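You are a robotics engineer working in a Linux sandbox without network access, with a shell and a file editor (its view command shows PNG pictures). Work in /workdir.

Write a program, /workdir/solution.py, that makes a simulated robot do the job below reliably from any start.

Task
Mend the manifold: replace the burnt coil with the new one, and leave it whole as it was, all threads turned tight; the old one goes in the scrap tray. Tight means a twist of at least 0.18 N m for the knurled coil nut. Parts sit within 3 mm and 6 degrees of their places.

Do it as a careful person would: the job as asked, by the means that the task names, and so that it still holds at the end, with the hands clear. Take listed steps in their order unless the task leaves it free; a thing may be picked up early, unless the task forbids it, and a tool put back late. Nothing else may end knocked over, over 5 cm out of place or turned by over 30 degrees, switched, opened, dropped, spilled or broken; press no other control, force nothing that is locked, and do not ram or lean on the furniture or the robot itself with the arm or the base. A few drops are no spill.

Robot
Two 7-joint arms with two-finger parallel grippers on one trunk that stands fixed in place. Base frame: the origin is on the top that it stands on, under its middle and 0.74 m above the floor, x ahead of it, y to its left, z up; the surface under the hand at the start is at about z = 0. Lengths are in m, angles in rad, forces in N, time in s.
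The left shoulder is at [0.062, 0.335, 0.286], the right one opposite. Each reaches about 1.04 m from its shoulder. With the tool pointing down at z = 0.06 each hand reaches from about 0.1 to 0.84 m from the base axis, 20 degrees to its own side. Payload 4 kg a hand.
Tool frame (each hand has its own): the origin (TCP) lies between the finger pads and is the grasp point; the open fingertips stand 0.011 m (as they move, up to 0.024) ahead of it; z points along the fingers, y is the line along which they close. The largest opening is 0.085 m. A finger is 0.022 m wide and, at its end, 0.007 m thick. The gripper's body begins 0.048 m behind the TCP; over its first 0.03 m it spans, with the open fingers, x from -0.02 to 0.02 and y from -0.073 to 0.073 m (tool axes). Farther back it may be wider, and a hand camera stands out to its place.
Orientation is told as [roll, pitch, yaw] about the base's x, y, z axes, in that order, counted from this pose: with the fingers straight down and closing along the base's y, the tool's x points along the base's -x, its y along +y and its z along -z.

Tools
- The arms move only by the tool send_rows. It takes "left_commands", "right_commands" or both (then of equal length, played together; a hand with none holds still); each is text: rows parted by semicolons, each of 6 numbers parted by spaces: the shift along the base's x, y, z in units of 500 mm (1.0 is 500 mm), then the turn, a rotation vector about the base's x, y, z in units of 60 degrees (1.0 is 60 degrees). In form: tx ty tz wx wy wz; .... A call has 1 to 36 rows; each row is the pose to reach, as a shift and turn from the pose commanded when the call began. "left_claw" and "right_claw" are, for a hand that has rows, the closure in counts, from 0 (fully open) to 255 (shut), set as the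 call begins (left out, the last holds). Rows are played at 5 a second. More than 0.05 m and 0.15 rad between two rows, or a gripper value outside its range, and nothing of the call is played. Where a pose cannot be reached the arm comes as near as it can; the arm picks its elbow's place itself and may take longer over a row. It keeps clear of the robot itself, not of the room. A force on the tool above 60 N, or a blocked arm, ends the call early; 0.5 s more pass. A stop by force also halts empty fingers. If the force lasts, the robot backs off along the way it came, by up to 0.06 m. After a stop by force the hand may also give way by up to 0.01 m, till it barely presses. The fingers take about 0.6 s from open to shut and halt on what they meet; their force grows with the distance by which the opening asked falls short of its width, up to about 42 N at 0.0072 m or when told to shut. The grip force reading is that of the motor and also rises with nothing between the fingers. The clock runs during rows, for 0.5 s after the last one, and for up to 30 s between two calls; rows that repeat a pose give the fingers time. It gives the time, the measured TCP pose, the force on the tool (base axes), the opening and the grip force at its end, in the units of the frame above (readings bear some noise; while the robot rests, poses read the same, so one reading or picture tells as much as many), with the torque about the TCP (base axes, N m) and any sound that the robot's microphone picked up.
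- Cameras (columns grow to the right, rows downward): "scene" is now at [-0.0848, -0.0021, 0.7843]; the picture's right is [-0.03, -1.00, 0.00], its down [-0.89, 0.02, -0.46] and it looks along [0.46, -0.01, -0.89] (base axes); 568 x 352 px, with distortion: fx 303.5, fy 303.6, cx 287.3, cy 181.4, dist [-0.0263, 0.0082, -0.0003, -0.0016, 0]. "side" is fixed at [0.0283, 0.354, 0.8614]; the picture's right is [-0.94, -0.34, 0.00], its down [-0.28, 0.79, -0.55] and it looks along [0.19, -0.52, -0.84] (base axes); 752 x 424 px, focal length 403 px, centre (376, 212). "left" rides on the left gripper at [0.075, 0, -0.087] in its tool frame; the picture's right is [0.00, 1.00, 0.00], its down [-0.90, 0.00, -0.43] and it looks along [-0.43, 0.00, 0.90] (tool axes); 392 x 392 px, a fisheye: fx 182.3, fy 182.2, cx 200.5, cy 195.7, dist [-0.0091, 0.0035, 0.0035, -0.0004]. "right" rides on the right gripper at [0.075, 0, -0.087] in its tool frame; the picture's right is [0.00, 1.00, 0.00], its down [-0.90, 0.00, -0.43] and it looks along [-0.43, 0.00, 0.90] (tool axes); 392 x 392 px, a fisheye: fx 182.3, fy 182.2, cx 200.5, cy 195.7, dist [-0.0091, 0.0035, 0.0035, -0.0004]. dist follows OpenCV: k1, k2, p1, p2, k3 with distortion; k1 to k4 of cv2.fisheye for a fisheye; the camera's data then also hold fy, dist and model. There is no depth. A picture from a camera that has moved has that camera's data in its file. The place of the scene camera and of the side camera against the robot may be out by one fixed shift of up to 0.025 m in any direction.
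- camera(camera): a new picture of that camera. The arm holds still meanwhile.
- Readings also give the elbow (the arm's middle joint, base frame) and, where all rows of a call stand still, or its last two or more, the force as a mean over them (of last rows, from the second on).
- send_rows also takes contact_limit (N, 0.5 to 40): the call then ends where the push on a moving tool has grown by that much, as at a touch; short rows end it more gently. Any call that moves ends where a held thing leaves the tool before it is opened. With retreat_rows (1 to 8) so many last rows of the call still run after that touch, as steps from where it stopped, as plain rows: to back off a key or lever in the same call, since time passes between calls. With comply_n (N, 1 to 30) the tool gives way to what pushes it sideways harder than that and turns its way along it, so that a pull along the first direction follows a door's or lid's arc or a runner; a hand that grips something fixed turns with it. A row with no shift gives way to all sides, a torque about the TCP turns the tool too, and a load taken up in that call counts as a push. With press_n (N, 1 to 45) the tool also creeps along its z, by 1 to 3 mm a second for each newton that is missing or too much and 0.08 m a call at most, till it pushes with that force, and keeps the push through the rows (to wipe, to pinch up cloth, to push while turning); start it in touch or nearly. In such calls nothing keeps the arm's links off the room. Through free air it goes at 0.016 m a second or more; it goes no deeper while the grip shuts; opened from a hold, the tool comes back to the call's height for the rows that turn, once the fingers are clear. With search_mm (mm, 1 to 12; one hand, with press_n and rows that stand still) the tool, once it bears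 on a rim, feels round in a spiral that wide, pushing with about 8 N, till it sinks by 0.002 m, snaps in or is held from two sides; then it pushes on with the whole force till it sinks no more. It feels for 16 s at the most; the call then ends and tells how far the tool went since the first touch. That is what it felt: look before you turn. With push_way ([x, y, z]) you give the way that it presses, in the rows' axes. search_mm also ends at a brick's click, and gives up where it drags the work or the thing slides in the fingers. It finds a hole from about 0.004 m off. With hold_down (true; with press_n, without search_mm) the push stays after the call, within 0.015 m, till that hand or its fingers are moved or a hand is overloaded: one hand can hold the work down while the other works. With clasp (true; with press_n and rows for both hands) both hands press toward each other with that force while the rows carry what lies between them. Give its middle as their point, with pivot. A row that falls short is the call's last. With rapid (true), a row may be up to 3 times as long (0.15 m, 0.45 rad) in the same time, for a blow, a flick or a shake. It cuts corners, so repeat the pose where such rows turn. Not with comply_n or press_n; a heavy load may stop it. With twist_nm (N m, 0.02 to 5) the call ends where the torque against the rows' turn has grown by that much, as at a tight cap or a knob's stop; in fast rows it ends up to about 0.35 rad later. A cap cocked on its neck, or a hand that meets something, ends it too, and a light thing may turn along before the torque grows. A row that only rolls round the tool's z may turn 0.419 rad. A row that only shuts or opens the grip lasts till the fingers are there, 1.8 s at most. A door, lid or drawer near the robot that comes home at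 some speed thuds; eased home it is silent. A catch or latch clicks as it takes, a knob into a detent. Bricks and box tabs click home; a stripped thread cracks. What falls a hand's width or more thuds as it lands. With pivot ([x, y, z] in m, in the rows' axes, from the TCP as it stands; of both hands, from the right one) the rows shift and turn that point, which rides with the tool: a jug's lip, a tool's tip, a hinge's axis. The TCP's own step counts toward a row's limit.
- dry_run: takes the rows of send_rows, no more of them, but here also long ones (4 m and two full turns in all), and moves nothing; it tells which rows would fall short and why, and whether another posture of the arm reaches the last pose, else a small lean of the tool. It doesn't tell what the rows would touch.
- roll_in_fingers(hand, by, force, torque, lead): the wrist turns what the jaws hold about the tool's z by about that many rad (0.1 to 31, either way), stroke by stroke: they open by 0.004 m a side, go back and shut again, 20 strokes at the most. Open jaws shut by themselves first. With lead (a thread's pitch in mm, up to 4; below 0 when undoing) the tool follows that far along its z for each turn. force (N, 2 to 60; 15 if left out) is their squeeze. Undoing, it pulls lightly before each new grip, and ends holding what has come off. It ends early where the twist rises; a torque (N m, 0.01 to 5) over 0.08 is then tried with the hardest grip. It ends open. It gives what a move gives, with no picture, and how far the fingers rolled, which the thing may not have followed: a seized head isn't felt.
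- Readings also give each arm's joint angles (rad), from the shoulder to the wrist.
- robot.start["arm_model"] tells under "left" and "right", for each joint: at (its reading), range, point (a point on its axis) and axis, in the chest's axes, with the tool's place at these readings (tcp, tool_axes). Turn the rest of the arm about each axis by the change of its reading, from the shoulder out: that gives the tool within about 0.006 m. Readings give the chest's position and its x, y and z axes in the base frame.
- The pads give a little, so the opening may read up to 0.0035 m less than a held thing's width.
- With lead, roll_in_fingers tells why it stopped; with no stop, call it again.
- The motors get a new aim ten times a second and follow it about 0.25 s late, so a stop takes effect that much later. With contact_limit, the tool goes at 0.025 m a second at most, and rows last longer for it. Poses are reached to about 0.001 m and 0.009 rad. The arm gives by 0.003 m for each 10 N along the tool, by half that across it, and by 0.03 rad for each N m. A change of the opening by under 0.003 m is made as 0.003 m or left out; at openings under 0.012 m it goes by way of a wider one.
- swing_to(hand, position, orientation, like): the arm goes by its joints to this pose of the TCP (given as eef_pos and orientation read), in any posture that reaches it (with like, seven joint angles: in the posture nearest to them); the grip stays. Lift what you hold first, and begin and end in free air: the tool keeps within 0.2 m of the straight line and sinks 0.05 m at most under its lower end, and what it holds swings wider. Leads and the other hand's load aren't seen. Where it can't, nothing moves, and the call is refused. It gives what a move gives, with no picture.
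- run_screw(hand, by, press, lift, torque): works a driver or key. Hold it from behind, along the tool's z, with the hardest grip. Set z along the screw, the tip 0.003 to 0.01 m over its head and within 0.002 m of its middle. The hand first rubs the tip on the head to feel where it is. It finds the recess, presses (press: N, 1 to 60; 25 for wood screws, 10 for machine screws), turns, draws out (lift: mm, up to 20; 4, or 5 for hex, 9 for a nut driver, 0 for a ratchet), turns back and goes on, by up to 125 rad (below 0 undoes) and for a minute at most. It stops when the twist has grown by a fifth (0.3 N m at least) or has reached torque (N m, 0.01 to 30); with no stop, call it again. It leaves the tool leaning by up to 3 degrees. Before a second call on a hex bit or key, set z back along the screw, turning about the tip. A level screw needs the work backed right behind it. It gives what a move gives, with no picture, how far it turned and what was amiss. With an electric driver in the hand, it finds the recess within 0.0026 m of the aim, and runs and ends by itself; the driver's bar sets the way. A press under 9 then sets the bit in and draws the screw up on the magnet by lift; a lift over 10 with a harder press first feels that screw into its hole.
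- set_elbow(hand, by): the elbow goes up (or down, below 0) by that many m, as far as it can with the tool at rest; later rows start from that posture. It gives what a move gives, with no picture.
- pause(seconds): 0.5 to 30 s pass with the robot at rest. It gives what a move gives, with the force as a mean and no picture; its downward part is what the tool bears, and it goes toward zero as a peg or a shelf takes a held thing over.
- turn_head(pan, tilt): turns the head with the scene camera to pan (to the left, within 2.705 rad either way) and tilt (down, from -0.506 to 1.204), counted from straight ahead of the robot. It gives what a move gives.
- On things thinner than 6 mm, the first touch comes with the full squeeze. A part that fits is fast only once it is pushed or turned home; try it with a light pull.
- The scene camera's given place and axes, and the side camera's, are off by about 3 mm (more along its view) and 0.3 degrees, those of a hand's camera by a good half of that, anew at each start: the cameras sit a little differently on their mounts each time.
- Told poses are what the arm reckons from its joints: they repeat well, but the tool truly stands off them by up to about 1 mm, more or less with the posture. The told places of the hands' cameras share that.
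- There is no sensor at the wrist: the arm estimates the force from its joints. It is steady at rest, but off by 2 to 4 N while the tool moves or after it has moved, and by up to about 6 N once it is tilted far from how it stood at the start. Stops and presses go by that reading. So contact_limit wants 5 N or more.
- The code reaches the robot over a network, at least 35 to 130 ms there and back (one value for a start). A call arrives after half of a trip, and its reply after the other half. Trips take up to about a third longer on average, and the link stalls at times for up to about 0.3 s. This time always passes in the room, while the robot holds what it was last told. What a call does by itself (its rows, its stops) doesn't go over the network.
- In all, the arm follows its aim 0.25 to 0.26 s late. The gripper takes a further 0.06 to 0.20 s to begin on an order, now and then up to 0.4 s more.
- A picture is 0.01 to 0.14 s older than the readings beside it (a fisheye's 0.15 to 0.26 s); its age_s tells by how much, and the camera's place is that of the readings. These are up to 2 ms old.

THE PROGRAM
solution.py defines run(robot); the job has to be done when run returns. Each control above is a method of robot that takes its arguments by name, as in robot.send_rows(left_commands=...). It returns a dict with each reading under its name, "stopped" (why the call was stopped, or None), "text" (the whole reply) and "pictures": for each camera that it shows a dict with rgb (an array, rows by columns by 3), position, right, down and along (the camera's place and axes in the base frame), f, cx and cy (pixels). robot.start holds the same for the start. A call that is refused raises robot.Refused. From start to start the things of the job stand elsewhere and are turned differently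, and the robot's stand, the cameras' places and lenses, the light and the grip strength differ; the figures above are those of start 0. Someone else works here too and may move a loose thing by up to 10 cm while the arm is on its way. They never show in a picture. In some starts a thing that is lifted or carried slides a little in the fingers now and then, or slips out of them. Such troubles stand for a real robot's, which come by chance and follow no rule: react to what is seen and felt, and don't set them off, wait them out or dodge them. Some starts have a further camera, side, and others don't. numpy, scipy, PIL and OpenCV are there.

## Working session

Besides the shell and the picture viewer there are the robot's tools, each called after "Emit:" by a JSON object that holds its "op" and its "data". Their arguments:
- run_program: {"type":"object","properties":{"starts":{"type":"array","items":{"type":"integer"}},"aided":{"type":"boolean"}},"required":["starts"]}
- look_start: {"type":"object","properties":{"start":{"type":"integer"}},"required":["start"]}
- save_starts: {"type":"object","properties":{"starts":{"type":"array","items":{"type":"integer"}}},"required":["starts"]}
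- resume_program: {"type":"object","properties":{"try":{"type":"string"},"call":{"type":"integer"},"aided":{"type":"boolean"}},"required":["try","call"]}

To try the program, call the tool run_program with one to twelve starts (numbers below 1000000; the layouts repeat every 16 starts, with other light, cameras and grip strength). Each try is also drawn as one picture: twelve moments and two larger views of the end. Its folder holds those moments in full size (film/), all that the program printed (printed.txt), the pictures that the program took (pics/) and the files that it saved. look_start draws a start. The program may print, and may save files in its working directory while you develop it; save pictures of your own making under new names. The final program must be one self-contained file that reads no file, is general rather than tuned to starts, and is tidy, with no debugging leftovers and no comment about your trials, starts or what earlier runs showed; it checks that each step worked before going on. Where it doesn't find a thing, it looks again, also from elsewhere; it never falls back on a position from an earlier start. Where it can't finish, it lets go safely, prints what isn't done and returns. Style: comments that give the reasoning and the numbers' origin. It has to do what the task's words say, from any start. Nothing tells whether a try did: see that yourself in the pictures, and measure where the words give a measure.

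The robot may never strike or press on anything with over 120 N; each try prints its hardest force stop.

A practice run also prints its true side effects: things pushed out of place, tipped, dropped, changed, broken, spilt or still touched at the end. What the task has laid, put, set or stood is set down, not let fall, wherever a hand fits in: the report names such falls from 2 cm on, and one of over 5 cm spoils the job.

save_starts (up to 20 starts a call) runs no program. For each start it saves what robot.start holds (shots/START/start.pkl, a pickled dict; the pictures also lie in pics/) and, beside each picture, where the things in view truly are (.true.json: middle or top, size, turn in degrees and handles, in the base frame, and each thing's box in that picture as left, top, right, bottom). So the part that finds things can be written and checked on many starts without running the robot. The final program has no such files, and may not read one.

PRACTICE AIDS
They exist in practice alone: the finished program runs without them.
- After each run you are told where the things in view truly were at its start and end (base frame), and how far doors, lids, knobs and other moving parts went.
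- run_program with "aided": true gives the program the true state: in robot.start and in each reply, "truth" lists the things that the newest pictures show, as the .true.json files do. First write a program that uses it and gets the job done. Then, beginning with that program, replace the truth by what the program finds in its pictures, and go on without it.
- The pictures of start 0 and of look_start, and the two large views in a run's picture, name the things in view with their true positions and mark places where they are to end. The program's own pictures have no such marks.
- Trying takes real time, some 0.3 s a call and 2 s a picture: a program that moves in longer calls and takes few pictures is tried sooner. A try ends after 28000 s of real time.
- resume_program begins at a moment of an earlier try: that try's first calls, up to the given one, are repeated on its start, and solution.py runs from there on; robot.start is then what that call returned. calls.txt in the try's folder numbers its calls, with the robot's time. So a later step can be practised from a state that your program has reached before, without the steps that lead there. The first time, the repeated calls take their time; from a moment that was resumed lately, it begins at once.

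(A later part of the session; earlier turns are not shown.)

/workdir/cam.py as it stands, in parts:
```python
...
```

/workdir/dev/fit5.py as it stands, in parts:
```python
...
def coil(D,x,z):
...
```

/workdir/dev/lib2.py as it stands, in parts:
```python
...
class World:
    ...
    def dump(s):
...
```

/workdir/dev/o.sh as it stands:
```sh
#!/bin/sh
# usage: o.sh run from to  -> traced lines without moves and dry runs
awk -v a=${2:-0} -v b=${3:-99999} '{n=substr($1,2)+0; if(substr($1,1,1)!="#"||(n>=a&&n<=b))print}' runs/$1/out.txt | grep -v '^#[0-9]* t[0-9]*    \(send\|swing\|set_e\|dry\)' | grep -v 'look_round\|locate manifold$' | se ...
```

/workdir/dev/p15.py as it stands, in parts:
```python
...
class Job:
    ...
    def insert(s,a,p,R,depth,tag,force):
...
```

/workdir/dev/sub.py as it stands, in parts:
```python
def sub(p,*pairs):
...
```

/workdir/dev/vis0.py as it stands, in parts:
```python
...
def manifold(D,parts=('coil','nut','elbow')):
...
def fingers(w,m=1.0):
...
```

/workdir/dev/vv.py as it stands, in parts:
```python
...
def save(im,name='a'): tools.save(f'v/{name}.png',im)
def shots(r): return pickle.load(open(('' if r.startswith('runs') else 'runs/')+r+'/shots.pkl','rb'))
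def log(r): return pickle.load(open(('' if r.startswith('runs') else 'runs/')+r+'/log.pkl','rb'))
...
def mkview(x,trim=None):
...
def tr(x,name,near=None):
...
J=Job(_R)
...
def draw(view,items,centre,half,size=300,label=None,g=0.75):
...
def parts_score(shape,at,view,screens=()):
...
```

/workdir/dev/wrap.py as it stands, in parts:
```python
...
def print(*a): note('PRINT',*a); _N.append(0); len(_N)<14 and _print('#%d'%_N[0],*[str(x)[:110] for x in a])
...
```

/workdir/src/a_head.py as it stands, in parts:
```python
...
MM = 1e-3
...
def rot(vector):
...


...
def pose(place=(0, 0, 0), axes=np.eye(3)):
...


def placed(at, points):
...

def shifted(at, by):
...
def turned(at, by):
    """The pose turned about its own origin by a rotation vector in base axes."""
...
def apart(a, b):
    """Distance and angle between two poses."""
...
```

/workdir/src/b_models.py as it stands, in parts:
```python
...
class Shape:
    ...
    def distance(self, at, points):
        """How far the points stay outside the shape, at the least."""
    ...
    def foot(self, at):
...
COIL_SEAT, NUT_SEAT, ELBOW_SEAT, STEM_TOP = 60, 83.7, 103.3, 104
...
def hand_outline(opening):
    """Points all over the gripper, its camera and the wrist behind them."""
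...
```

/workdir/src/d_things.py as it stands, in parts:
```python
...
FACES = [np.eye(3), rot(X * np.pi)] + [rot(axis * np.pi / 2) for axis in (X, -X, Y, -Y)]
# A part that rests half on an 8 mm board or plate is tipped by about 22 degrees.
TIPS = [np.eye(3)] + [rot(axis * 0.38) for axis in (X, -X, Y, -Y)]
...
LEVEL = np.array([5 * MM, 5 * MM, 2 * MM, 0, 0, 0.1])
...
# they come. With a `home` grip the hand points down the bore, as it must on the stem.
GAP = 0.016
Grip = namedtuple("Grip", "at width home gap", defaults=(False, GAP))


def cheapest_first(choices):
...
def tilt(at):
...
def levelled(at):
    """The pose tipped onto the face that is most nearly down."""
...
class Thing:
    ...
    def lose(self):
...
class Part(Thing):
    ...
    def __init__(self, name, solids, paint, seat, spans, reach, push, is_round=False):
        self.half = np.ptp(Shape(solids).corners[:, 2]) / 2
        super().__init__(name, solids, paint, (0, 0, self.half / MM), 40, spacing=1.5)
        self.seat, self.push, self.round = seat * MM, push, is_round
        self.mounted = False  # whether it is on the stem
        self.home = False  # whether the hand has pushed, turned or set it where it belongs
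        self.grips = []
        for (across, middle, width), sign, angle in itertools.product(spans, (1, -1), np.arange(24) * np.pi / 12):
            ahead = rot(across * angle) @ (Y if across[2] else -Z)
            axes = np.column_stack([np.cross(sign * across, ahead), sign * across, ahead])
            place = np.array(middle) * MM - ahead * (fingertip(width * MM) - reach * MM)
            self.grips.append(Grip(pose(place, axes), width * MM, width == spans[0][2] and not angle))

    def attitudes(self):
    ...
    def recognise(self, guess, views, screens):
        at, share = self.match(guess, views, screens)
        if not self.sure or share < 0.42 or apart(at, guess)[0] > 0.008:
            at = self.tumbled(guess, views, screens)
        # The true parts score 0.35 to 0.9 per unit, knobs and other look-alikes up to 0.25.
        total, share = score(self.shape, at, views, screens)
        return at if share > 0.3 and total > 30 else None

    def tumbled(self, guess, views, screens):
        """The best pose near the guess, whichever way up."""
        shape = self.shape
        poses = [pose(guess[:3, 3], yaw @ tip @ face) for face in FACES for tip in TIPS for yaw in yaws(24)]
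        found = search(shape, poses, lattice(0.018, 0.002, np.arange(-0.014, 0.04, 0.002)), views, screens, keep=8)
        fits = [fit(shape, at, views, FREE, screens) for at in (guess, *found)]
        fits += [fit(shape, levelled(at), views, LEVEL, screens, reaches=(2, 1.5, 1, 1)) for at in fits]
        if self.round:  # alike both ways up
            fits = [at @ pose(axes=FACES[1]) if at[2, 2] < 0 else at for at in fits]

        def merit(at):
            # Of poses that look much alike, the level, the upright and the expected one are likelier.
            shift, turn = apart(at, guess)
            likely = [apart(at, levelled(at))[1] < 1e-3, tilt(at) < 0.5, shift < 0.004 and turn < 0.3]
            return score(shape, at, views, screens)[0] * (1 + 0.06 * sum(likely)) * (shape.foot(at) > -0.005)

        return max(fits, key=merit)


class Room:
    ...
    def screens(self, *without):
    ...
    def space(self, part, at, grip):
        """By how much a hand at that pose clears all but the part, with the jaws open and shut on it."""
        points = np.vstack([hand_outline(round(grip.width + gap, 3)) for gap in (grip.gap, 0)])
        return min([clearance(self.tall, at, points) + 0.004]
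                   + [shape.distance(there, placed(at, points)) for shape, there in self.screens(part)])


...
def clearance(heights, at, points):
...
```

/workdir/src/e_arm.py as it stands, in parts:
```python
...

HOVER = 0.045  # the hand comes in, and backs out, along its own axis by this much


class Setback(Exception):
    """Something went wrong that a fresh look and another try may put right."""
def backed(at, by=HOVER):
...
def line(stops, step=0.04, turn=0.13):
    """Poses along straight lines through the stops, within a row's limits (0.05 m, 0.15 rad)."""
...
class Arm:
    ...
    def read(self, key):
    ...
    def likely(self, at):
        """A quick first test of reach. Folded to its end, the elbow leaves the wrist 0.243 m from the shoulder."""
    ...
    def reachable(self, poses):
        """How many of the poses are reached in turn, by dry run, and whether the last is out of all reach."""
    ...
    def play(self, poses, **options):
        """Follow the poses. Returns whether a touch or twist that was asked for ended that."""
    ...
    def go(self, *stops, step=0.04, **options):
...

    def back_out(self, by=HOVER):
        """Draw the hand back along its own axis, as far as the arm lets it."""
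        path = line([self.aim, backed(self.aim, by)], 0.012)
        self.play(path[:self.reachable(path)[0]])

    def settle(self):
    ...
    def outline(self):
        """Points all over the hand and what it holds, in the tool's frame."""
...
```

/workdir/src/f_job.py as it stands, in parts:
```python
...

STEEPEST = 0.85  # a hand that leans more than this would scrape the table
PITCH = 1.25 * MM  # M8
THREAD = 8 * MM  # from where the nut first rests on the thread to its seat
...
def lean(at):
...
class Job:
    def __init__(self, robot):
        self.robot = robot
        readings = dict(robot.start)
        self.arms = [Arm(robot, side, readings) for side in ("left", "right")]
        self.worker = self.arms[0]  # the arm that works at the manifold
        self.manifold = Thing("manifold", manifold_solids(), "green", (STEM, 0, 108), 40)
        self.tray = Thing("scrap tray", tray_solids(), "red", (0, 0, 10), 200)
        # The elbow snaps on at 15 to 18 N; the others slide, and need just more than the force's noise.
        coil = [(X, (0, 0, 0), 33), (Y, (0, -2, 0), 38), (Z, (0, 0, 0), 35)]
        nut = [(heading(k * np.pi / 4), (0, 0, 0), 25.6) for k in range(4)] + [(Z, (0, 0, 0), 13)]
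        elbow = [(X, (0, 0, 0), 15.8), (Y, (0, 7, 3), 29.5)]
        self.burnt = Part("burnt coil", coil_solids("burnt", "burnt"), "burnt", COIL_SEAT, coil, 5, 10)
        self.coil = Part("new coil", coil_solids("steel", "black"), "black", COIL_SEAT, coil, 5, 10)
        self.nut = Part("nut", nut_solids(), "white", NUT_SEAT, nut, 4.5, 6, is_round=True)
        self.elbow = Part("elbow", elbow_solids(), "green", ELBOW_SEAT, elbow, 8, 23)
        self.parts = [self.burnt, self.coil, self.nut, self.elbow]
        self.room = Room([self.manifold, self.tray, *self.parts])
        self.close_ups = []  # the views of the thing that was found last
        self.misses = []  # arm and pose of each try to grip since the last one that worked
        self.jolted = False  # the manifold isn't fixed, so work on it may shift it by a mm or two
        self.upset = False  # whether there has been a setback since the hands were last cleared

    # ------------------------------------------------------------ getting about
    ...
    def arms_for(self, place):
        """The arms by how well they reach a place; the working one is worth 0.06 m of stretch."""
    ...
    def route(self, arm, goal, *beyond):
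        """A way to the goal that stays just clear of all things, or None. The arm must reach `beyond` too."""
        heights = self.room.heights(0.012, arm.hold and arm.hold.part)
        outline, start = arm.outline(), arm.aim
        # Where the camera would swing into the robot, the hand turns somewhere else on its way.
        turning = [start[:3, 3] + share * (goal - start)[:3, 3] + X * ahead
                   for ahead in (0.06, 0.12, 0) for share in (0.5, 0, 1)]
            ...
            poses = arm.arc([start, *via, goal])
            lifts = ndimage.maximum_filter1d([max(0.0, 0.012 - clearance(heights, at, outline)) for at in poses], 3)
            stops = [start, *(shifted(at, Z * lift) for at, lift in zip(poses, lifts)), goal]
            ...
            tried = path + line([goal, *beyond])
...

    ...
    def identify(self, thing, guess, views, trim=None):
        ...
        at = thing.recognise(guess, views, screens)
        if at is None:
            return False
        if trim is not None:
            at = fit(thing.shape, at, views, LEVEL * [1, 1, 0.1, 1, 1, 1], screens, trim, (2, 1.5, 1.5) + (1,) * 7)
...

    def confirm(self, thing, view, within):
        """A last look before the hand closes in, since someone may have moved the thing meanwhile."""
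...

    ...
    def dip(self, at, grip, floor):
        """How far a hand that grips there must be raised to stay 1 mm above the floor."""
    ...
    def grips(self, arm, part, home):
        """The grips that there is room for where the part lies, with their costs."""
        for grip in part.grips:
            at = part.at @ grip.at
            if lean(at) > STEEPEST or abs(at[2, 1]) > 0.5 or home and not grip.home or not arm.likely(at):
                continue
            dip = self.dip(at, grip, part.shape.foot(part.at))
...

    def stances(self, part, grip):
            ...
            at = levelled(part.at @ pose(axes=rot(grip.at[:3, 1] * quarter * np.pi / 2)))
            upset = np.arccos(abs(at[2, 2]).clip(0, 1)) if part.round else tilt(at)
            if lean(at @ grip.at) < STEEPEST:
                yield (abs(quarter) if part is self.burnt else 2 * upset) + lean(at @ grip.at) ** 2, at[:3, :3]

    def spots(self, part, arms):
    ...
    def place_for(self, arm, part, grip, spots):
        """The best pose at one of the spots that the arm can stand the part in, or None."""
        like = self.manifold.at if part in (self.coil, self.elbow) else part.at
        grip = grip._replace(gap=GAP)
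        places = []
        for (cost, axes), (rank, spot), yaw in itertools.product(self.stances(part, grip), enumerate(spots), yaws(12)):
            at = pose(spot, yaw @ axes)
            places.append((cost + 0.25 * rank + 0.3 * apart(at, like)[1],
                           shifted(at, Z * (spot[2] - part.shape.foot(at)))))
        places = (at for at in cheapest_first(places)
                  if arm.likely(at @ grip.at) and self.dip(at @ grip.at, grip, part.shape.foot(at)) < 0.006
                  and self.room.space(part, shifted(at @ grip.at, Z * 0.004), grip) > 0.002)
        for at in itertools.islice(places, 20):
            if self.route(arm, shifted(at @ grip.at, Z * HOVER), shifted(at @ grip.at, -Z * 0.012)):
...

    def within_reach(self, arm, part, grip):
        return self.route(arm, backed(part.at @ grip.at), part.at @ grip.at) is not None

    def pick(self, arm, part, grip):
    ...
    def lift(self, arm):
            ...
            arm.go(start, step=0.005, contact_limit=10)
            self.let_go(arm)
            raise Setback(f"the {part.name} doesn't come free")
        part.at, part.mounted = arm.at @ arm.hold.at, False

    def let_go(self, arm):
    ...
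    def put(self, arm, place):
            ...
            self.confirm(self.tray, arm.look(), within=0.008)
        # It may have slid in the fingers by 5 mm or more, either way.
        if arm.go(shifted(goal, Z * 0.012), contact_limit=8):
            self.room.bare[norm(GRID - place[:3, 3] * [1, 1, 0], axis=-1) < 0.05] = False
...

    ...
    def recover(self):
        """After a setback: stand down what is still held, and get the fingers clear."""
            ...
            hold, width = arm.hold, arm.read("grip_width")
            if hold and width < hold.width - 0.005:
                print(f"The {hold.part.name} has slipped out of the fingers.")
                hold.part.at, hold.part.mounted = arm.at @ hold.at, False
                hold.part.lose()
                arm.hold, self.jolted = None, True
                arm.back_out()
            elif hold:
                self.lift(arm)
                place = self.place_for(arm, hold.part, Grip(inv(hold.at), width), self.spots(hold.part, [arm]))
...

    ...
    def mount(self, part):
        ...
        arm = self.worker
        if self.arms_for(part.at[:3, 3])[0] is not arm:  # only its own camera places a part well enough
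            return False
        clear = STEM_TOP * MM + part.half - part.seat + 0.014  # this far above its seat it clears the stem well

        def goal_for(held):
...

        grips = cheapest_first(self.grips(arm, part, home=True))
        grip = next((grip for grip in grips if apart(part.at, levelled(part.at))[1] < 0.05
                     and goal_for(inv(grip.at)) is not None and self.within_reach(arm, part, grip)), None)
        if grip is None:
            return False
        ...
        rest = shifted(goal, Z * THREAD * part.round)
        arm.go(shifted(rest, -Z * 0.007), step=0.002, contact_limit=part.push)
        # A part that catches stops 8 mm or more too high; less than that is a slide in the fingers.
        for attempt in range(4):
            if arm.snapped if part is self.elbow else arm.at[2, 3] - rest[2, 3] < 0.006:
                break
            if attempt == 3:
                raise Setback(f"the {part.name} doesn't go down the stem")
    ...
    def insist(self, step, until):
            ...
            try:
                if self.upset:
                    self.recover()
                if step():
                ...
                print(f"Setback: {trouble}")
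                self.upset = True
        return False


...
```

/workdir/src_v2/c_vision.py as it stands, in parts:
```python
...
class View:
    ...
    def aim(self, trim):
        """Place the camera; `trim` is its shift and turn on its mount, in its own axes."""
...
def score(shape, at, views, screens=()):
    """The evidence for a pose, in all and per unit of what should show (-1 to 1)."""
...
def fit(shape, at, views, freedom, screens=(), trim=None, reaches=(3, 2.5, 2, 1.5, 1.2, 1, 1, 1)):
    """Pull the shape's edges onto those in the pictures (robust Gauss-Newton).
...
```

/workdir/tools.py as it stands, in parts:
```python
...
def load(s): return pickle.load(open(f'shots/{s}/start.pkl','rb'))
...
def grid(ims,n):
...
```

```bash
cd /workdir; for r in 026_start12 026_start3 026_start1 026_start11 026_start7 026_start6 026_start9 026_start14; do echo $r; sh dev/o.sh $r 0 9999 160 | grep "recognise -> nut\|tighten\|nut is home" | head -9 | sed 's/recognise -> //; s/cpu.*//'; done
cat > dev/t9.py <<'E'
exec(open('dev/vv.py').read())
S=shots('026_start3'); ims=[]
for k in (55,56,57):
    x=S[k]; v=mkview(x); ims.append(draw(v,[],np.array([0.2904,0.1438,0.007]),0.025,300,'flipped %d'%k))
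ks=[x['tag'] for x in S if 255<x['n']<275]
for k in ks[:3]:
    x=S[k]; v=mkview(x); c=[t for t in x['truth'] if t['name']=='knurled coil nut' and t['centre'][2]<0.02]
    if c: ims.append(draw(v,[],np.array(c[0]['centre']),0.025,300,'upright %d'%k))
save(grid(ims,3))
E
python3 dev/t9.py
```

```text
026_start12
#49 t105 nut shots<11 <[ 240.9 -298.5 83.5] yaw -100.7> s 373 0.74 ERR [-0.1 -0.5 -0.5] true yaw -86 tilt 0 
#267 t662 nut shots<46 <[ 267.9 -129.5 8. ] yaw 6.2> s 486 0.76 ERR [ 0.9 -0.5 1. ] true yaw -154 tilt 0 
#278 t682 tighten left <[ 241.1 -299.5 111.3] yaw 49.4 tilt 180.0>
#327 t824 PRINT The nut is home after 6.2 turns and bears 0.50, then 0.66 N m.
#337 t839 nut shots<50 <[ 241.2 -298.2 83.6] yaw -86.1> s 361 0.70 ERR [ 0.2 -0.2 0.6] true yaw 173 tilt 0 
026_start3
#63 t150 nut shots<15 <[158.7 83. 84.3] yaw -54.0> s 430 0.89 ERR [-0.3 0. 0.3] true yaw -74 tilt 0 
#268 t604 nut shots<50 <[296.4 125.2 7.9] yaw 2.4> s 553 0.85 ERR [-0.6 -0.8 0.9] true yaw -145 tilt 0 
#299 t662 nut shots<57 <[290.4 143.8 8.1] yaw 88.8> s 543 0.81 ERR [-0.6 -0.2 1.1] true yaw 68 tilt 180 
#311 t696 tighten right <[158.8 82.5 112. ] yaw -164.0 tilt 180.0>
#387 t904 nut shots<61 <[158. 82.6 84.1] yaw -74.5> s 414 0.76 ERR [-1. -0.4 0.1] true yaw 19 tilt 180 
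#433 t1027 nut shots<64 <[157.2 83.3 83.5] yaw -73.6> s 409 0.77 ERR [-0.8 -0.7 -0.5] true yaw 69 tilt 180 
#479 t1148 nut shots<67 <[158.8 83.4 84.4] yaw -49.4> s 435 0.79 ERR [-0.2 -0.6 0.4] true yaw 113 tilt 180 
#525 t1271 nut shots<70 <[158.6 84.2 83.6] yaw -75.2> s 408 0.76 ERR [-0.4 -0.8 -0.4] true yaw 175 tilt 180 
#573 t1395 nut shots<73 <[157.6 83.3 84. ] yaw -73.3> s 408 0.76 ERR [-1.4 -0.7 -0. ] true yaw -129 tilt 180 
026_start1
#51 t129 nut shots<11 <[178.1 123.7 83.6] yaw -116.6> s 484 0.90 ERR [ 0.1 0.7 -0.4] true yaw -109 tilt 0 
#107 t274 nut shots<16 None 
#114 t292 nut shots<18 <[404.8 130.4 46.5] yaw 104.2 tilt 61.3> s 310 0.46 ERR [ 81.8 -63.6 39.5] true yaw -79 tilt 180 
#340 t819 nut shots<61 <[388.7 115.8 29. ] yaw -104.1 tilt 90.0> s 247 0.63 ERR [ 65.7 -78.2 22. ] true yaw -79 tilt 180 
#353 t848 nut shots<64 <[384.2 101.6 22.6] yaw 86.7 tilt 90.0> s 310 0.75 ERR [ 61.2 -92.4 15.6] true yaw -79 tilt 180 
#366 t881 nut shots<67 <[393.8 111.5 42.5] yaw -33.3 tilt 90.0> s 260 0.44 ERR [ 70.8 -82.5 35.5] true yaw -79 tilt 180 
#381 t912 nut shots<70 <[390.7 106.6 29.3] yaw 176.4 tilt 90.0> s 291 0.73 ERR [ 67.7 -87.4 22.3] true yaw -79 tilt 180 
#389 t931 nut shots<72 <[390.6 105.7 27.2] yaw 176.2 tilt 90.0> s 309 0.70 ERR [ 67.6 -88.3 20.2] true yaw -79 tilt 180 
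#397 t951 nut shots<74 <[390.2 98.1 26.5] yaw 175.4 tilt 90.0> s 328 0.74 ERR [ 67.2 -95.9 19.5] true yaw -79 tilt 180 
026_start11
#63 t150 nut shots<15 <[205.3 60. 83.8] yaw -91.4> s 472 0.89 ERR [ 0.3 1. -0.2] true yaw -116 tilt 0 
#280 t670 nut shots<50 <[ 284.1 -165.9 7.2] yaw -24.9> s 518 0.82 ERR [0.1 1.1 0.2] true yaw 171 tilt 0 
#292 t696 tighten right <[204.7 59.4 111.5] yaw -160.9 tilt 180.0>
#345 t832 PRINT The nut is home after 6.2 turns and bears 0.20, then 0.45 N m.
#355 t848 nut shots<54 <[205.2 60. 83.2] yaw -128.8> s 415 0.88 ERR [0.2 1. 0.2] true yaw 52 tilt 0 
#584 t1232 PRINT Not done: fitting the elbow; tightening the other nut; seeing that the burnt coil is still in the tray
026_start7
#61 t134 nut shots<15 <[ 201.9 -295.7 83.6] yaw -59.3> s 276 0.57 ERR [-1.1 0.3 -0.4] true yaw -54 tilt 0 
#274 t658 nut shots<47 <[ 298.5 -197.8 7.6] yaw -27.5> s 510 0.79 ERR [-1.5 1.2 0.6] true yaw -115 tilt 0 
#285 t677 tighten left <[ 201.9 -296.1 111.6] yaw 36.7 tilt 180.0>
#354 t836 PRINT The nut is home after 6.2 turns and bears 0.34, then 0.57 N m.
#364 t852 nut shots<51 <[ 201.8 -294.9 83. ] yaw -53.8> s 341 0.71 ERR [-1.2 1.1 -0. ] true yaw -126 tilt 0 
#461 t1013 PRINT Not done: fitting the elbow; tightening the other nut; seeing that the burnt coil is still in the tray
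026_start6
#61 t127 nut shots<15 <[260. 13.8 82.8] yaw -82.6> s 352 0.77 ERR [-0. -1.2 -1.2] true yaw -84 tilt 0 
#233 t537 nut shots<44 <[321.1 210.1 7.5] yaw -17.5> s 505 0.78 ERR [ 0.1 -0.9 0.5] true yaw -154 tilt 0 
#265 t593 nut shots<51 <[357.5 231.9 8. ] yaw -112.0> s 509 0.77 ERR [ 0.5 -1.1 1. ] true yaw -152 tilt 0 
#277 t625 tighten left <[260. 12.9 112.4] yaw 96.1 tilt 180.0>
#331 t759 PRINT The nut is home after 6.1 turns and bears 0.51, then 0.30 N m.
#341 t774 nut shots<55 <[259.7 13.9 83.7] yaw -83.5> s 362 0.68 ERR [-0.3 -1.1 0.7] true yaw 27 tilt 0 
#814 t1777 PRINT Not done: fitting the elbow; tightening the other nut; seeing that the burnt coil is still in the tray
026_start9
#49 t108 nut shots<11 <[ 210.4 -310.2 83.3] yaw -66.8> s 333 0.68 ERR [-0.6 0.8 -0.7] true yaw -80 tilt 0 
#117 t272 nut shots<16 <[ 305.8 -332. 7.6] yaw -87.4> s 474 0.73 ERR [-0.2 1. 0.6] true yaw -70 tilt 180 
#286 t698 PRINT Not done: fitting the new coil; fitting and tightening the nut; fitting the elbow; tightening the other nut; seeing that the burnt coil is still
026_start14
#49 t105 nut shots<11 <[ 230.7 -304. 82.6] yaw -98.0> s 334 0.73 ERR [-0.3 0. -1.4] true yaw -98 tilt 0 
#303 t701 PRINT Not done: fitting the new coil; fitting and tightening the nut; fitting the elbow; tightening the other nut; seeing that the burnt coil is still
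```

View /workdir/v/a.png

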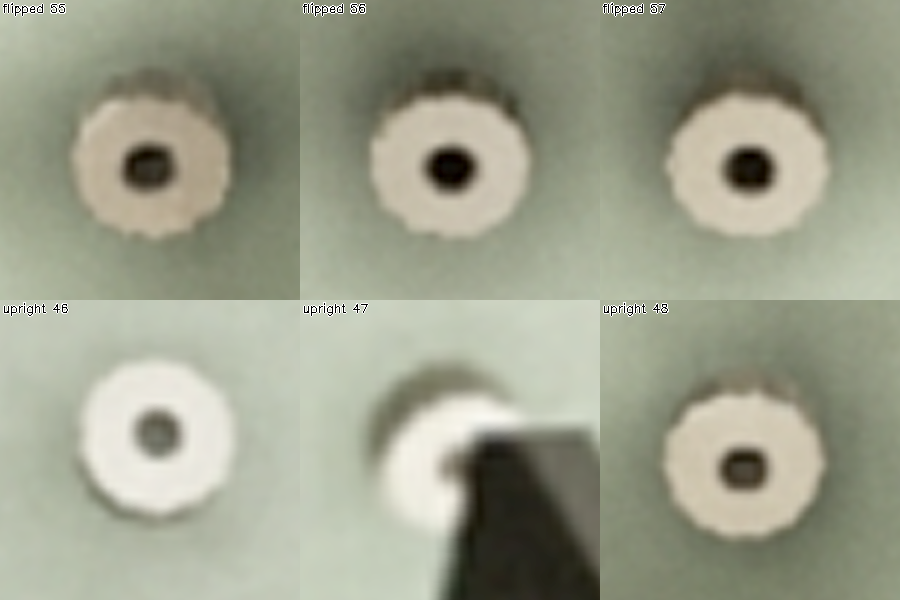

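```bash
cd /workdir; sh dev/o.sh 026_start11 355 470 175 | grep -v "recognise -> manifold\|confirm\|^#[0-9]* t[0-9]* \(locate\|shift\|mount\)" | cut -d' ' -f1,3- | sed 's/cpu.*//' | head -30; echo; sh dev/o.sh 026_start7 364 470 175 | grep -v "recognise -> manifold\|confirm\|^#[0-9]* t[0-9]* \(locate\|shift\|mount\)" | cut -d' ' -f1,3- | sed 's/cpu.*//' | head -12; echo;  sh dev/o.sh 026_start6 341 520 175 | grep -v "recognise -> manifold\|confirm\|^#[0-9]* t[0-9]* \(locate\|shift\|mount\)" | cut -d' ' -f1,3- | sed 's/cpu.*//' | head -30
```

```text
#355 recognise -> nut shots<54 <[205.2 60. 83.2] yaw -128.8> s 415 0.88 ERR [0.2 1. 0.2] true yaw 52 tilt 0 
#361 recognise -> elbow shots<56 <[237.8 155.1 9.2] yaw -152.8 tilt 88.6> s 352 0.74 ERR [0.1 1.5 1.5] true yaw -146 tilt 90 
#361 pick right elbow grip<[23.7 5.1 3.2] yaw 170.9 tilt 90.0>30+16
#368 put right <[276. 154. 7.9] yaw 142.5 tilt 90.0>
#380 recognise -> elbow shots<59 <[276.2 153.1 7.6] yaw -83.8 tilt 90.0> s 319 0.69 ERR [-0.5 0.2 1.6] true yaw -25 tilt 90 
#380 pick right elbow grip<[17.3 7. 3. ] yaw 166.1 tilt 90.0>30+16
#387 put right <[276. 154. 7.9] yaw -83.8 tilt 90.0>
#399 recognise -> elbow shots<62 <[274.9 153.3 6.9] yaw -81.5 tilt 90.0> s 324 0.70 ERR [0.3 0.5 0.9] true yaw -25 tilt 90 
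#399 pick right elbow grip<[17.3 7. 3. ] yaw -171.6 tilt 90.0>30+16
#407 put right <[276. 154. 7.9] yaw -81.5 tilt 90.0>
#419 recognise -> elbow shots<65 <[275.6 153. 7.9] yaw -74.6 tilt 90.0> s 318 0.70 ERR [0.2 0.6 1.9] true yaw -21 tilt 90 
#419 pick right elbow grip<[17.3 7. 3. ] yaw -168.4 tilt 90.0>30+16
#426 put right <[276. 154. 7.9] yaw -74.6 tilt 90.0>
#438 recognise -> elbow shots<68 <[275.9 152.8 8.1] yaw -71.9 tilt 90.0> s 308 0.67 ERR [-0.4 0.7 2.1] true yaw -18 tilt 90 
#438 pick right elbow grip<[17.3 7. 3. ] yaw 175.7 tilt 90.0>30+16
#445 put right <[276. 154. 7.9] yaw -71.9 tilt 90.0>
#457 recognise -> elbow shots<71 <[276.7 154.4 7.9] yaw -67.5 tilt 90.0> s 315 0.69 ERR [0.4 0.3 1.9] true yaw -18 tilt 90 
#457 pick right elbow grip<[17.3 7. 3. ] yaw -174.1 tilt 90.0>30+16
#464 put right <[276. 154. 7.9] yaw -67.5 tilt 90.0>

#364 recognise -> nut shots<51 <[ 201.8 -294.9 83. ] yaw -53.8> s 341 0.71 ERR [-1.2 1.1 -0. ] true yaw -126 tilt 0 
#370 recognise -> elbow shots<53 <[ 198.9 -375. 24. ] yaw -62.5> s 269 0.68 ERR [-1.9 0.2 2. ] true yaw -65 tilt 0 
#370 PRINT Setback: no hand can get at the elbow
#370 recover
#378 recognise -> elbow shots<55 <[ 199.1 -375.2 24.1] yaw -62.6> s 270 0.68 ERR [-1.7 -0. 2.1] true yaw -65 tilt 0 
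#378 PRINT Setback: no hand can get at the elbow
#378 recover
#386 recognise -> elbow shots<57 <[ 199.1 -375. 23.9] yaw -62.8> s 262 0.66 ERR [-1.6 0.2 1.9] true yaw -65 tilt 0 
#386 PRINT Setback: no hand can get at the elbow
#386 recover
#394 recognise -> elbow shots<59 <[ 199.1 -374.8 24. ] yaw -62.9> s 268 0.67 ERR [-1.6 0.4 2. ] true yaw -65 tilt 0 
#394 PRINT Setback: no hand can get at the elbow

#341 recognise -> nut shots<55 <[259.7 13.9 83.7] yaw -83.5> s 362 0.68 ERR [-0.3 -1.1 0.7] true yaw 27 tilt 0 
#347 recognise -> elbow shots<57 <[181. -42.2 7.5] yaw 109.4 tilt 90.0> s 290 0.61 ERR [-0. -0.9 1.5] true yaw 125 tilt 90 
#347 pick left elbow grip<[-18. 7. 14.5] yaw -0.0 tilt 135.0>30+16
#353 PRINT Setback: the jaws read 0.0 m on the elbow
#353 recover
#362 recognise -> elbow shots<60 None 
#362 PRINT The elbow isn't at [ 0.18 -0.04].
#368 sightings -> elbow <[68.9 -4. 8.3] yaw 111.0 tilt 90.0>79 0.38 <[290. -74.9 9.2] yaw -45.4>7 0.51 
#374 recognise -> elbow shots<64 None 
#374 PRINT The elbow isn't at [ 0.07 -0. ].
#380 recognise -> elbow shots<66 None 
#380 PRINT The elbow isn't at [ 0.29 -0.07].
#386 sightings -> elbow <[68.4 0.4 9.5] yaw -124.3 tilt 90.0>91 0.52 <[283.3 -73.5 9.3] yaw 90.0>2 0.38 <[259.4 -80.8 9.4] yaw -90.0>3 0.18 
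#392 recognise -> elbow shots<70 None 
#392 PRINT The elbow isn't at [ 0.26 -0.08].
#398 sightings -> elbow 
#404 sightings -> elbow 
#404 PRINT Setback: the elbow isn't to be seen
#404 recover
#410 sightings -> elbow <[70.4 -1.5 7.4] yaw -158.3 tilt 90.0>93 0.51 <[274.3 -88.8 9.3] yaw 135.1 tilt 90.0>7 0.54 
#416 recognise -> elbow shots<78 None 
#416 PRINT The elbow isn't at [ 0.07 -0. ].
#422 recognise -> elbow shots<80 None 
#422 PRINT The elbow isn't at [ 0.27 -0.09].
#428 sightings -> elbow <[68.2 -2.9 9.1] yaw 136.2 tilt 90.0>79 0.39 <[282.7 -73.1 9.3] yaw 67.5>1 0.33 
#434 recognise -> elbow shots<84 None 
#434 PRINT The elbow isn't at [ 0.28 -0.07].
#440 sightings -> elbow 
#447 sightings -> elbow 
#447 PRINT Setback: the elbow isn't to be seen
```

```bash
cd /workdir; cat > dev/mkset3.py <<'E'
exec(open('dev/vv.py').read())
# all close recognitions of parts with their truth
out=[]
NM={'nut':'knurled coil nut','elbow':'drain elbow','new coil':'new coil','burnt coil':'burnt coil'}
for r in sorted(glob.glob('runs/02[0-9]_*'))+sorted(glob.glob('runs/01[7-9]_*')):
    try: L=log(r); S=shots(r)
    except Exception: continue
    man=None
    for e in L:
        if e['call']!='recognise': continue
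        if e['name']=='manifold' and e['result'] is not None: man=e['result']
        if e['name'] in NM:
            xs=S[e['shot']-e['count']:e['shot']]
            if not xs[-1]['truth']: continue
            T=tr(xs[-1],NM[e['name']],e['guess'][:3,3])
            out.append(dict(run=r,shot=e['shot'],count=e['count'],name=e['name'],guess=e['guess'],result=e['result'],truth=T,man=man))
pickle.dump(out,open('dev/set3.pkl','wb'))
import collections
print(len(out),collections.Counter((o['name'],o['truth'] and int(round(o['truth']['tilt']/10))*10) for o in out))
print([o['truth'] for o in out if o['name']=='new coil' and o['truth'] and o['truth']['tilt']>60][:1])
E
python3 dev/mkset3.py; du -sh runs; df -h . | tail -1
```

```text
565 Counter({('burnt coil', 0): 179, ('elbow', 0): 102, ('nut', 0): 86, ('new coil', 0): 67, ('burnt coil', 90): 44, ('elbow', 90): 27, ('nut', 180): 26, ('new coil', 20): 19, ('new coil', 80): 8, ('new coil', 90): 6, ('elbow', 180): 1})
[{'name': 'new coil', 'centre': [0.198, 0.482, 0.02], 'size': [0.033, 0.038, 0.035], 'yaw': 44.0, 'tilt': 76, 'foot_top_z': [0.0, 0.041]}]
3.1G	runs
/dev/vda        252G  4.9G   77G   6% /
```

```bash
cd /workdir; cat > dev/t10.py <<'E'
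exec(open('dev/vv.py').read())
import sys
D=pickle.load(open('dev/set3.pkl','rb')); cur=None
for o in D:
    if o['name']!='new coil' or not o['truth'] or o['truth']['tilt']>5 or o['result'] is None: continue
    if norm(o['result'][:3,3]-o['truth']['centre'])>0.02: continue
    if o['run']!=cur: S=shots(o['run']); cur=o['run']
    V=[mkview(x) for x in S[o['shot']-o['count']:o['shot']]]; sh=J.coil.shape; sc=[(J.manifold.shape,o['man'])]
    at=pose(o['result'][:3,3],rot(Z*np.radians(o['truth']['yaw'])))
    res=[]
    for ax in (0*X,X,Y,Z):
        a=fit(sh,at@pose(axes=rot(ax*np.pi)),V,LEVEL,sc,reaches=(2,1.5,1,1)); res.append(score(sh,a,V,sc)[0])
    print(o['run'][5:],o['shot'],'z%.0f'%(at[2,3]*1e3),'%.0f'%res[0],(np.array(res[1:])/res[0]*100-100).round().astype(int),'WRONG' if apart(at,o['result'])[1]>0.5 else '',end=' | ')
E
python3 dev/t10.py
```

```text
021_start3 22 z27 1258 [-12 -17 -14]  | 021_start3 25 z18 1297 [-7 -6 -6]  | 021_start3 30 z60 781 [ -3  -6 -10]  | 022_start0 28 z18 1397 [-17 -11 -22]  | 022_start0 33 z60 723 [ -9 -10  -7]  | 022_start10 22 z25 1182 [-13 -10 -15]  | 022_start10 26 z18 1250 [ -9  -8 -14]  | 022_start10 31 z60 775 [ -8 -10 -15]  | 022_start4 35 z18 1298 [-16 -11 -19]  | 022_start4 38 z18 1227 [-13  -9  -9]  | 022_start4 43 z60 764 [-12 -10 -14]  | 022_start5 25 z26 1140 [-10  -7  -9]  | 022_start5 30 z18 1205 [-4 -5 -5]  | 022_start5 35 z60 763 [ -9 -10 -16]  | 022_start7 30 z27 1285 [-6 -6 -8]  | 022_start7 35 z59 668 [-12 -10 -14]  | 022_start8 22 z27 1186 [-10 -12 -14]  | 022_start8 25 z18 1191 [-10  -6 -13]  | 022_start8 30 z59 750 [ -6  -7 -11]  | 023_start1 49 z27 1407 [-11  -5 -13]  | 023_start1 54 z59 723 [ 4 -3  1]  | 023_start1 61 z18 1428 [-10  -9  -9]  | 023_start1 67 z18 1397 [-12  -9 -11]  | 023_start1 72 z60 812 [-12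 -13 -16]  | 023_start11 47 z28 1135 [-14 -10 -17]  | 023_start11 52 z59 774 [ -9  -7 -14]  | 023_start12 29 z27 1222 [-12 -10 -13]  | 023_start12 34 z59 685 [-6 -7 -6]  | 023_start13 28 z27 1172 [-16 -15 -18]  | 023_start13 31 z18 1325 [-8 -8 -9]  | 023_start13 36 z60 724 [ -9  -8 -14]  | 023_start14 29 z26 1023 [-12  -9 -13]  | 023_start14 34 z59 648 [-12 -11 -21]  | 023_start15 25 z27 1111 [-7 -8 -9]  | 023_start15 30 z59 699 [-6 -6 -6]  | 023_start2 29 z27 959 [-9 -9 -9]  | 023_start2 34 z59 704 [-1 -4 -1]  | 023_start31 25 z27 1061 [-14 -11 -15]  | 023_start31 30 z59 716 [ -9  -8 -17]  | 023_start6 25 z18 1234 [-11  -9 -14]  | 023_start6 30 z60 762 [-10 -10 -14]  | 026_start1 30 z27 1302 [-14 -10 -13]  | 026_start1 55 z19 1185 [ -9  -9 -14]  | 026_start1 59 z60 799 [-6 -8 -5]  | 026_start11 31 z28 1309 [-10  -5 -14]  | 026_start11 44 z19 1084 [-15  -9 -16] WRONG | 026_start11 48 z59 746 [-12  -6 -15] WRONG | 026_start12 27 z27 1260 [ -8  -7 -10]  | 026_start12 40 z20 1065 [-7 -4 -6]  | 026_start12 44 z59 690 [-4 -7 -2]  | 026_start14 27 z27 1042 [-12  -6 -10]  | 026_start14 40 z19 1077 [-12  -9 -13]  | 026_start14 46 z19 1192 [-12  -7 -15]  | 026_start3 31 z28 1078 [-15 -13 -17]  | 026_start3 44 z19 1321 [-14 -10 -11]  | 026_start3 48 z60 802 [ -8 -10 -11]  | 026_start6 28 z19 988 [-13 -11 -15]  | 026_start6 35 z18 1252 [-13  -7 -11]  | 026_start6 38 z19 1188 [-12  -7 -12]  | 026_start6 42 z59 744 [-10  -5 -12]  | 026_start7 31 z27 1150 [-12  -7 -14]  | 026_start7 41 z19 1256 [-14 -10 -16]  | 026_start7 45 z59 666 [ -8  -8 -12]  | 026_start9 41 z18 1274 [-11 -13 -10]  | 026_start9 44 z18 1183 [-15 -12 -18]  | 
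```

```bash
cd /workdir; cat > dev/t11.py <<'E'
exec(open('dev/vv.py').read())
D=pickle.load(open('dev/set3.pkl','rb')); cur=None; R={}
for i,o in enumerate(D):
    if o['result'] is None: continue
    good=o['truth'] is not None and norm(o['result'][:3,3]-o['truth']['centre'])<0.015
    if good and i%3: continue
    if o['run']!=cur: S=shots(o['run']); cur=o['run']
    V=[mkview(x) for x in S[o['shot']-o['count']:o['shot']]]; sh=BY[o['name']].shape; sc=[(J.manifold.shape,o['man'])]
    P=[parts_score(sh,o['result'],v,sc) for v in V]
    e=sum(p['edge'][0]*p['edge'][1] for p in P)/sum(p['edge'][0] for p in P)
    if good: R.setdefault(o['name'],[]).append(e)
    else: print('FALSE',o['run'],o['shot'],o['name'],'edge %.2f'%e,[p['edge'] for p in P],'foot %.0f'%(sh.foot(o['result'])*1e3),'share %.2f'%score(sh,o['result'],V,sc)[1], o['truth'] and (o['result'][:3,3]-o['truth']['centre']).round(3))
for k,v in R.items(): print(k,len(v),np.percentile(v,[0,5,50,100]).round(2))
E
python3 dev/t11.py
```

```text
FALSE runs/021_start10 255 burnt coil edge -0.16 [(264, -0.16)] foot 32 share 0.29 [-0.329  0.28   0.033]
FALSE runs/026_start1 18 nut edge 0.12 [(190, -0.21), (155, 0.53)] foot 32 share 0.46 [ 0.082 -0.064  0.04 ]
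FALSE runs/026_start1 61 nut edge 0.39 [(115, 0.14), (121, 0.62)] foot 16 share 0.63 [ 0.066 -0.078  0.022]
FALSE runs/026_start1 64 nut edge 0.58 [(124, 0.58), (121, 0.57)] foot 10 share 0.75 [ 0.061 -0.092  0.016]
FALSE runs/026_start1 67 nut edge 0.03 [(166, -0.02), (147, 0.08)] foot 30 share 0.44 [ 0.071 -0.083  0.036]
FALSE runs/026_start1 70 nut edge 0.56 [(122, 0.56), (120, 0.55)] foot 16 share 0.73 [ 0.068 -0.087  0.022]
FALSE runs/026_start1 72 nut edge 0.50 [(128, 0.49), (128, 0.51)] foot 14 share 0.70 [ 0.068 -0.088  0.02 ]
FALSE runs/026_start1 74 nut edge 0.56 [(131, 0.59), (127, 0.52)] foot 14 share 0.74 [ 0.067 -0.096  0.02 ]
FALSE runs/026_start1 76 nut edge 0.55 [(129, 0.49), (128, 0.62)] foot 12 share 0.74 [ 0.067 -0.095  0.017]
FALSE runs/026_start1 78 nut edge 0.58 [(129, 0.62), (130, 0.54)] foot 11 share 0.75 [ 0.067 -0.095  0.017]
FALSE runs/026_start1 80 nut edge 0.56 [(131, 0.53), (130, 0.6)] foot 11 share 0.75 [ 0.067 -0.093  0.017]
FALSE runs/026_start1 82 nut edge 0.55 [(129, 0.59), (130, 0.52)] foot 11 share 0.73 [ 0.068 -0.092  0.017]
FALSE runs/026_start1 84 nut edge 0.54 [(130, 0.51), (130, 0.57)] foot 11 share 0.73 [ 0.068 -0.092  0.017]
FALSE runs/026_start1 86 nut edge 0.54 [(129, 0.59), (129, 0.48)] foot 10 share 0.72 [ 0.068 -0.092  0.016]
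FALSE runs/026_start6 192 elbow edge 0.71 [(0, 0.0), (71, 0.71)] foot 36 share 0.49 [-0.016 -0.005 -0.055]
elbow 32 [0.52 0.53 0.66 0.83]
nut 35 [0.23 0.53 0.71 0.9 ]
burnt coil 40 [0.03 0.12 0.42 0.5 ]
new coil 33 [0.3  0.48 0.59 0.73]
```

```bash
cd /workdir; cat > dev/t9.py <<'E'
exec(open('dev/vv.py').read())
D=pickle.load(open('dev/set3.pkl','rb')); S=shots('026_start1'); ims=[]
for o in D:
    if o['run'].endswith('026_start1') and o['name']=='nut' and o['shot'] in (18,64,76):
        for x in S[o['shot']-2:o['shot']]:
            ims.append(draw(mkview(x),[(J.nut.shape,o['result'])],o['result'][:3,3],0.05,260,'%d'%x['tag']))
        print([ (t['centre'],t['tilt']) for t in x['truth'] if 'nut' in t['name']])
save(grid(ims,3))
E
python3 dev/t9.py
```

```text
[([0.323, 0.194, 0.007], 180), ([0.15, 0.044, 0.084], 0)]
[([0.323, 0.194, 0.007], 180), ([0.15, 0.044, 0.084], 0)]
[([0.323, 0.194, 0.007], 180), ([0.148, 0.048, 0.084], 0)]
```

View /workdir/v/a.png

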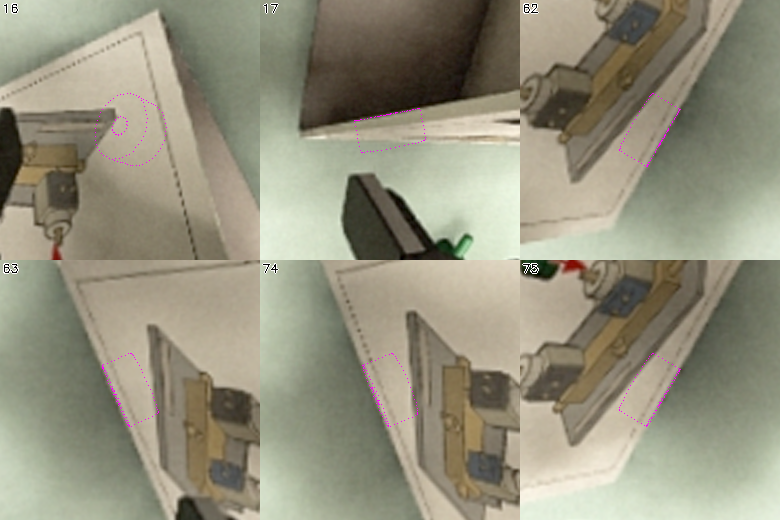

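```bash
cd /workdir; cp -r src src_v3; cat dev/sub.py; cat > /tmp/e1.py <<'E'
import sys; sys.path.insert(0,'/workdir/dev')
from sub import sub
sub('src/d_things.py',
("""            self.grips.append(Grip(pose(place, axes), width * MM, width == spans[0][2] and not angle))
""","""            home = width == spans[0][2] and abs(ahead[2]) > 0.99
            self.grips.append(Grip(pose(place, axes), width * MM, home))
"""),
("""            at = self.tumbled(guess, views, screens)
        # The true""","""            at = self.tumbled(guess, views, screens)
        if not self.round:
            at = self.right_way_round(at, views, screens)
        # The true"""),
("""    def tumbled(self, guess, views, screens):
""","""    def right_way_round(self, at, views, screens):
        \"\"\"A coil is nearly a cube. Its plug makes 5 to 20 % of the score, and chance up to 3 %.\"\"\"
        flips = [fit(self.shape, at @ flip, views, LEVEL, screens, reaches=(2, 1.5, 1, 1)) for flip in FLIPS]
        return max([at, *flips], key=lambda p: score(self.shape, p, views, screens)[0] * (1.03 if p is at else 1))

    def tumbled(self, guess, views, screens):
"""),
("""        if self.round:  # alike both ways up
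            fits = [at @ pose(axes=FACES[1]) if at[2, 2] < 0 else at for at in fits]
""","""        if self.round:  # it looks alike both ways up, so it counts as upright unless known not to be
            up = guess[:3, 2] if self.sure else Z
            fits = [at @ FLIPS[0] if at[:3, 2] @ up < 0 else at for at in fits]
"""),
("""# A part that rests half""","""FLIPS = [pose(axes=rot(axis * np.pi)) for axis in (X, Y, Z)]
# A part that rests half"""),
("""        \"\"\"By how much a hand at that pose clears all but the part, with the jaws open and shut on it.\"\"\"
        points = np.vstack([hand_outline(round(grip.width + gap, 3)) for gap in (grip.gap, 0)])
""","""        \"\"\"By how much the hand clears all but the part: shut on it at that pose, and open on its way there.\"\"\"
        shut, open_ = (hand_outline(round(grip.width + gap, 3)) for gap in (0, grip.gap))
        points = np.vstack([shut, *(open_ - Z * back for back in np.linspace(0, HOVER, 4))])
"""),
("""GAP = 0.016
Grip =""","""GAP = 0.016
HOVER = 0.045  # the hand comes in, and backs out, along its own axis by this much
Grip ="""),
)
sub('src/e_arm.py',
("""HOVER = 0.045  # the hand comes in, and backs out, along its own axis by this much

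""",""),
("""    def back_out(self, by=HOVER):
        \"\"\"Draw the hand back along its own axis, as far as the arm lets it.\"\"\"
        path = line([self.aim, backed(self.aim, by)], 0.012)
        self.play(path[:self.reachable(path)[0]])
""","""    def go_towards(self, goal, step=0.012, **options):
        \"\"\"Go straight, as far as the arm lets the hand.\"\"\"
        path = line([self.aim, goal], step)
        self.play(path[:self.reachable(path)[0]], **options)

    def back_out(self, by=HOVER):
        self.go_towards(backed(self.aim, by))
"""),
)
sub('src/f_job.py',
("STEEPEST = 0.85  # a hand that leans more than this would scrape the table\n",
 "STEEPEST = 1.1  # a hand that leans more than this would scrape the table\nSLIDE = 0.022  # the fingers reach this far down a coil, so it may slide by that much and still be held\n"),
("        self.upset = False  # whether there has been a setback since the hands were last cleared\n",
 "        self.setbacks = 0  # since the hands were last cleared\n"),
("""        outline, start = arm.outline(), arm.aim
""","""        outline, start = arm.outline(), arm.aim
        margin = SLIDE + 0.003 if arm.hold else 0.012
"""),
("max(0.0, 0.012 - clearance(heights, at, outline)) for at in poses]","max(0.0, margin - clearance(heights, at, outline)) for at in poses]"),
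("""        if at is None:
            return False
        if trim is not None:""","""        if at is None or thing in self.parts and self.floats(thing, at):
            return False
        if trim is not None:"""),
("""    def confirm(self, thing, view, within):""","""    def floats(self, part, at):
        \"\"\"Whether a pose rests on nothing, like those that match the leaflet. A coil may lie on the board.\"\"\"
        corners = placed(at, part.shape.corners)
        return (corners[:, 2].min() > (0.005 if part is self.nut else 0.014)
                and all(shape.distance(there, corners) > 0.01 for shape, there in self.room.screens(part)))

    def confirm(self, thing, view, within):"""),
("""            upset = np.arccos(abs(at[2, 2]).clip(0, 1)) if part.round else tilt(at)
            if lean(at @ grip.at) < STEEPEST:
                yield (abs(quarter) if part is self.burnt else 2 * upset) + lean(at @ grip.at) ** 2, at[:3, :3]
""","""            hand = at @ grip.at
            if lean(hand) < STEEPEST and self.dip(hand, grip, part.shape.foot(at)) < 0.006:
                yield (abs(quarter) if part is self.burnt else 2 * tilt(at)) + lean(hand) ** 2, at[:3, :3]
"""),
("""        like = self.manifold.at if part in (self.coil, self.elbow) else part.at
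        grip = grip._replace(gap=GAP)
""","""        grip = grip._replace(gap=GAP)
"""),
("""            at = pose(spot, yaw @ axes)
            places.append(""","""            at = pose(spot, yaw @ axes)
            # Upright it is best turned as it will be fitted. Else it is turned anew, for other grips.
            like = self.manifold.at if tilt(at) < 0.1 else turned(pose(axes=axes), Z * 1.0)
            like = part.at if part is self.burnt or part.round and tilt(at) < 0.1 else like
            places.append("""),
("""        places = (at for at in cheapest_first(places)
                  if arm.likely(at @ grip.at) and self.dip(at @ grip.at, grip, part.shape.foot(at)) < 0.006
                  and self.room.space(part, shifted(at @ grip.at, Z * 0.004), grip) > 0.002)
""","""        places = (at for at in cheapest_first(places) if arm.likely(at @ grip.at)
                  and self.room.space(part, shifted(at @ grip.at, Z * 0.004), grip) > 0.002)
"""),
("""        return self.route(arm, backed(part.at @ grip.at), part.at @ grip.at) is not None
""","""        at = part.at @ grip.at
        return self.route(arm, backed(at), at, shifted(at, Z * HOVER)) is not None
"""),
("""        # It may have slid in the fingers by 5 mm or more, either way.
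        if arm.go(shifted(goal, Z * 0.012), contact_limit=8):""","""        if arm.go(shifted(goal, Z * (SLIDE + 0.003)), contact_limit=8):"""),
("""            if hold and width < hold.width - 0.005:
                print(f"The {hold.part.name} has slipped out of the fingers.")
                hold.part.at, hold.part.mounted = arm.at @ hold.at, False
                hold.part.lose()
                arm.hold, self.jolted = None, True
                arm.back_out()
            elif hold:
""","""            if hold and (width < hold.width - 0.005 or "left the tool" in arm.readings["text"]):
                print(f"The {hold.part.name} has slipped out of the fingers.")
                hold.part.at, hold.part.mounted = arm.at @ hold.at, False
                hold.part.lose()
                arm.hold, self.jolted = None, True
                self.let_go(arm)  # the jaws may have shut on the stem
            elif hold and self.setbacks > 3:  # no good place was to be had, so it goes straight down
                arm.go_towards(shifted(arm.aim, -Z * arm.aim[2, 3]), step=0.004, contact_limit=6)
                self.let_go(arm)
            elif hold:
"""),
("""                self.let_go(arm)
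        self.upset = False
""","""                self.let_go(arm)
        self.setbacks = 0
"""),
("""        if self.arms_for(part.at[:3, 3])[0] is not arm:  # only its own camera places a part well enough
            return False
        clear = STEM_TOP * MM + part.half - part.seat + 0.014  # this far above its seat it clears the stem well
""","""        # Only the worker's own camera places a part well enough.
        if tilt(part.at) > 0.05 or self.arms_for(part.at[:3, 3])[0] is not arm:
            return False
        clear = STEM_TOP * MM + part.half - part.seat + SLIDE + 0.003  # this far above its seat it clears the stem
"""),
("""        grip = next((grip for grip in grips if apart(part.at, levelled(part.at))[1] < 0.05
                     and goal_for(inv(grip.at)) is not None and self.within_reach(arm, part, grip)), None)
""","""        grip = next((grip for grip in grips
                     if goal_for(inv(grip.at)) is not None and self.within_reach(arm, part, grip)), None)
"""),
("""        arm.go(shifted(rest, -Z * 0.007), step=0.002, contact_limit=part.push)
        # A part that catches stops 8 mm or more too high; less than that is a slide in the fingers.
        for attempt in range(4):
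            if arm.snapped if part is self.elbow else arm.at[2, 3] - rest[2, 3] < 0.006:
                break
""","""        if not arm.go(shifted(rest, -Z * 0.007), step=0.002, contact_limit=part.push) and part.round:
            arm.hold = arm.hold._replace(at=arm.hold.at @ FLIPS[0])
            raise Setback("the nut passes the thread, so it is upside down")
        # A part that catches stops 8 mm or more too high. So may a coil that has slid in the fingers:
        # if feeling round takes that no further, the next look tells which it is.
        for attempt in range(4):
            allowed = SLIDE if attempt and part is self.coil else 0.006
            if arm.snapped if part is self.elbow else arm.at[2, 3] - rest[2, 3] < allowed:
                break
"""),
("""                if self.upset:
                    self.recover()""","""                if self.setbacks:
                    self.recover()"""),
("                self.upset = True\n","                self.setbacks += 1\n"),
)
E
python3 /tmp/e1.py; grep -n "upset" src/*.py dev/wrap.py
```

```text
def sub(p,*pairs):
    s=open(p).read()
    for a,b in pairs:
        assert s.count(a)==1,(p,a,s.count(a))
        s=s.replace(a,b)
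    open(p,'w').write(s)
```

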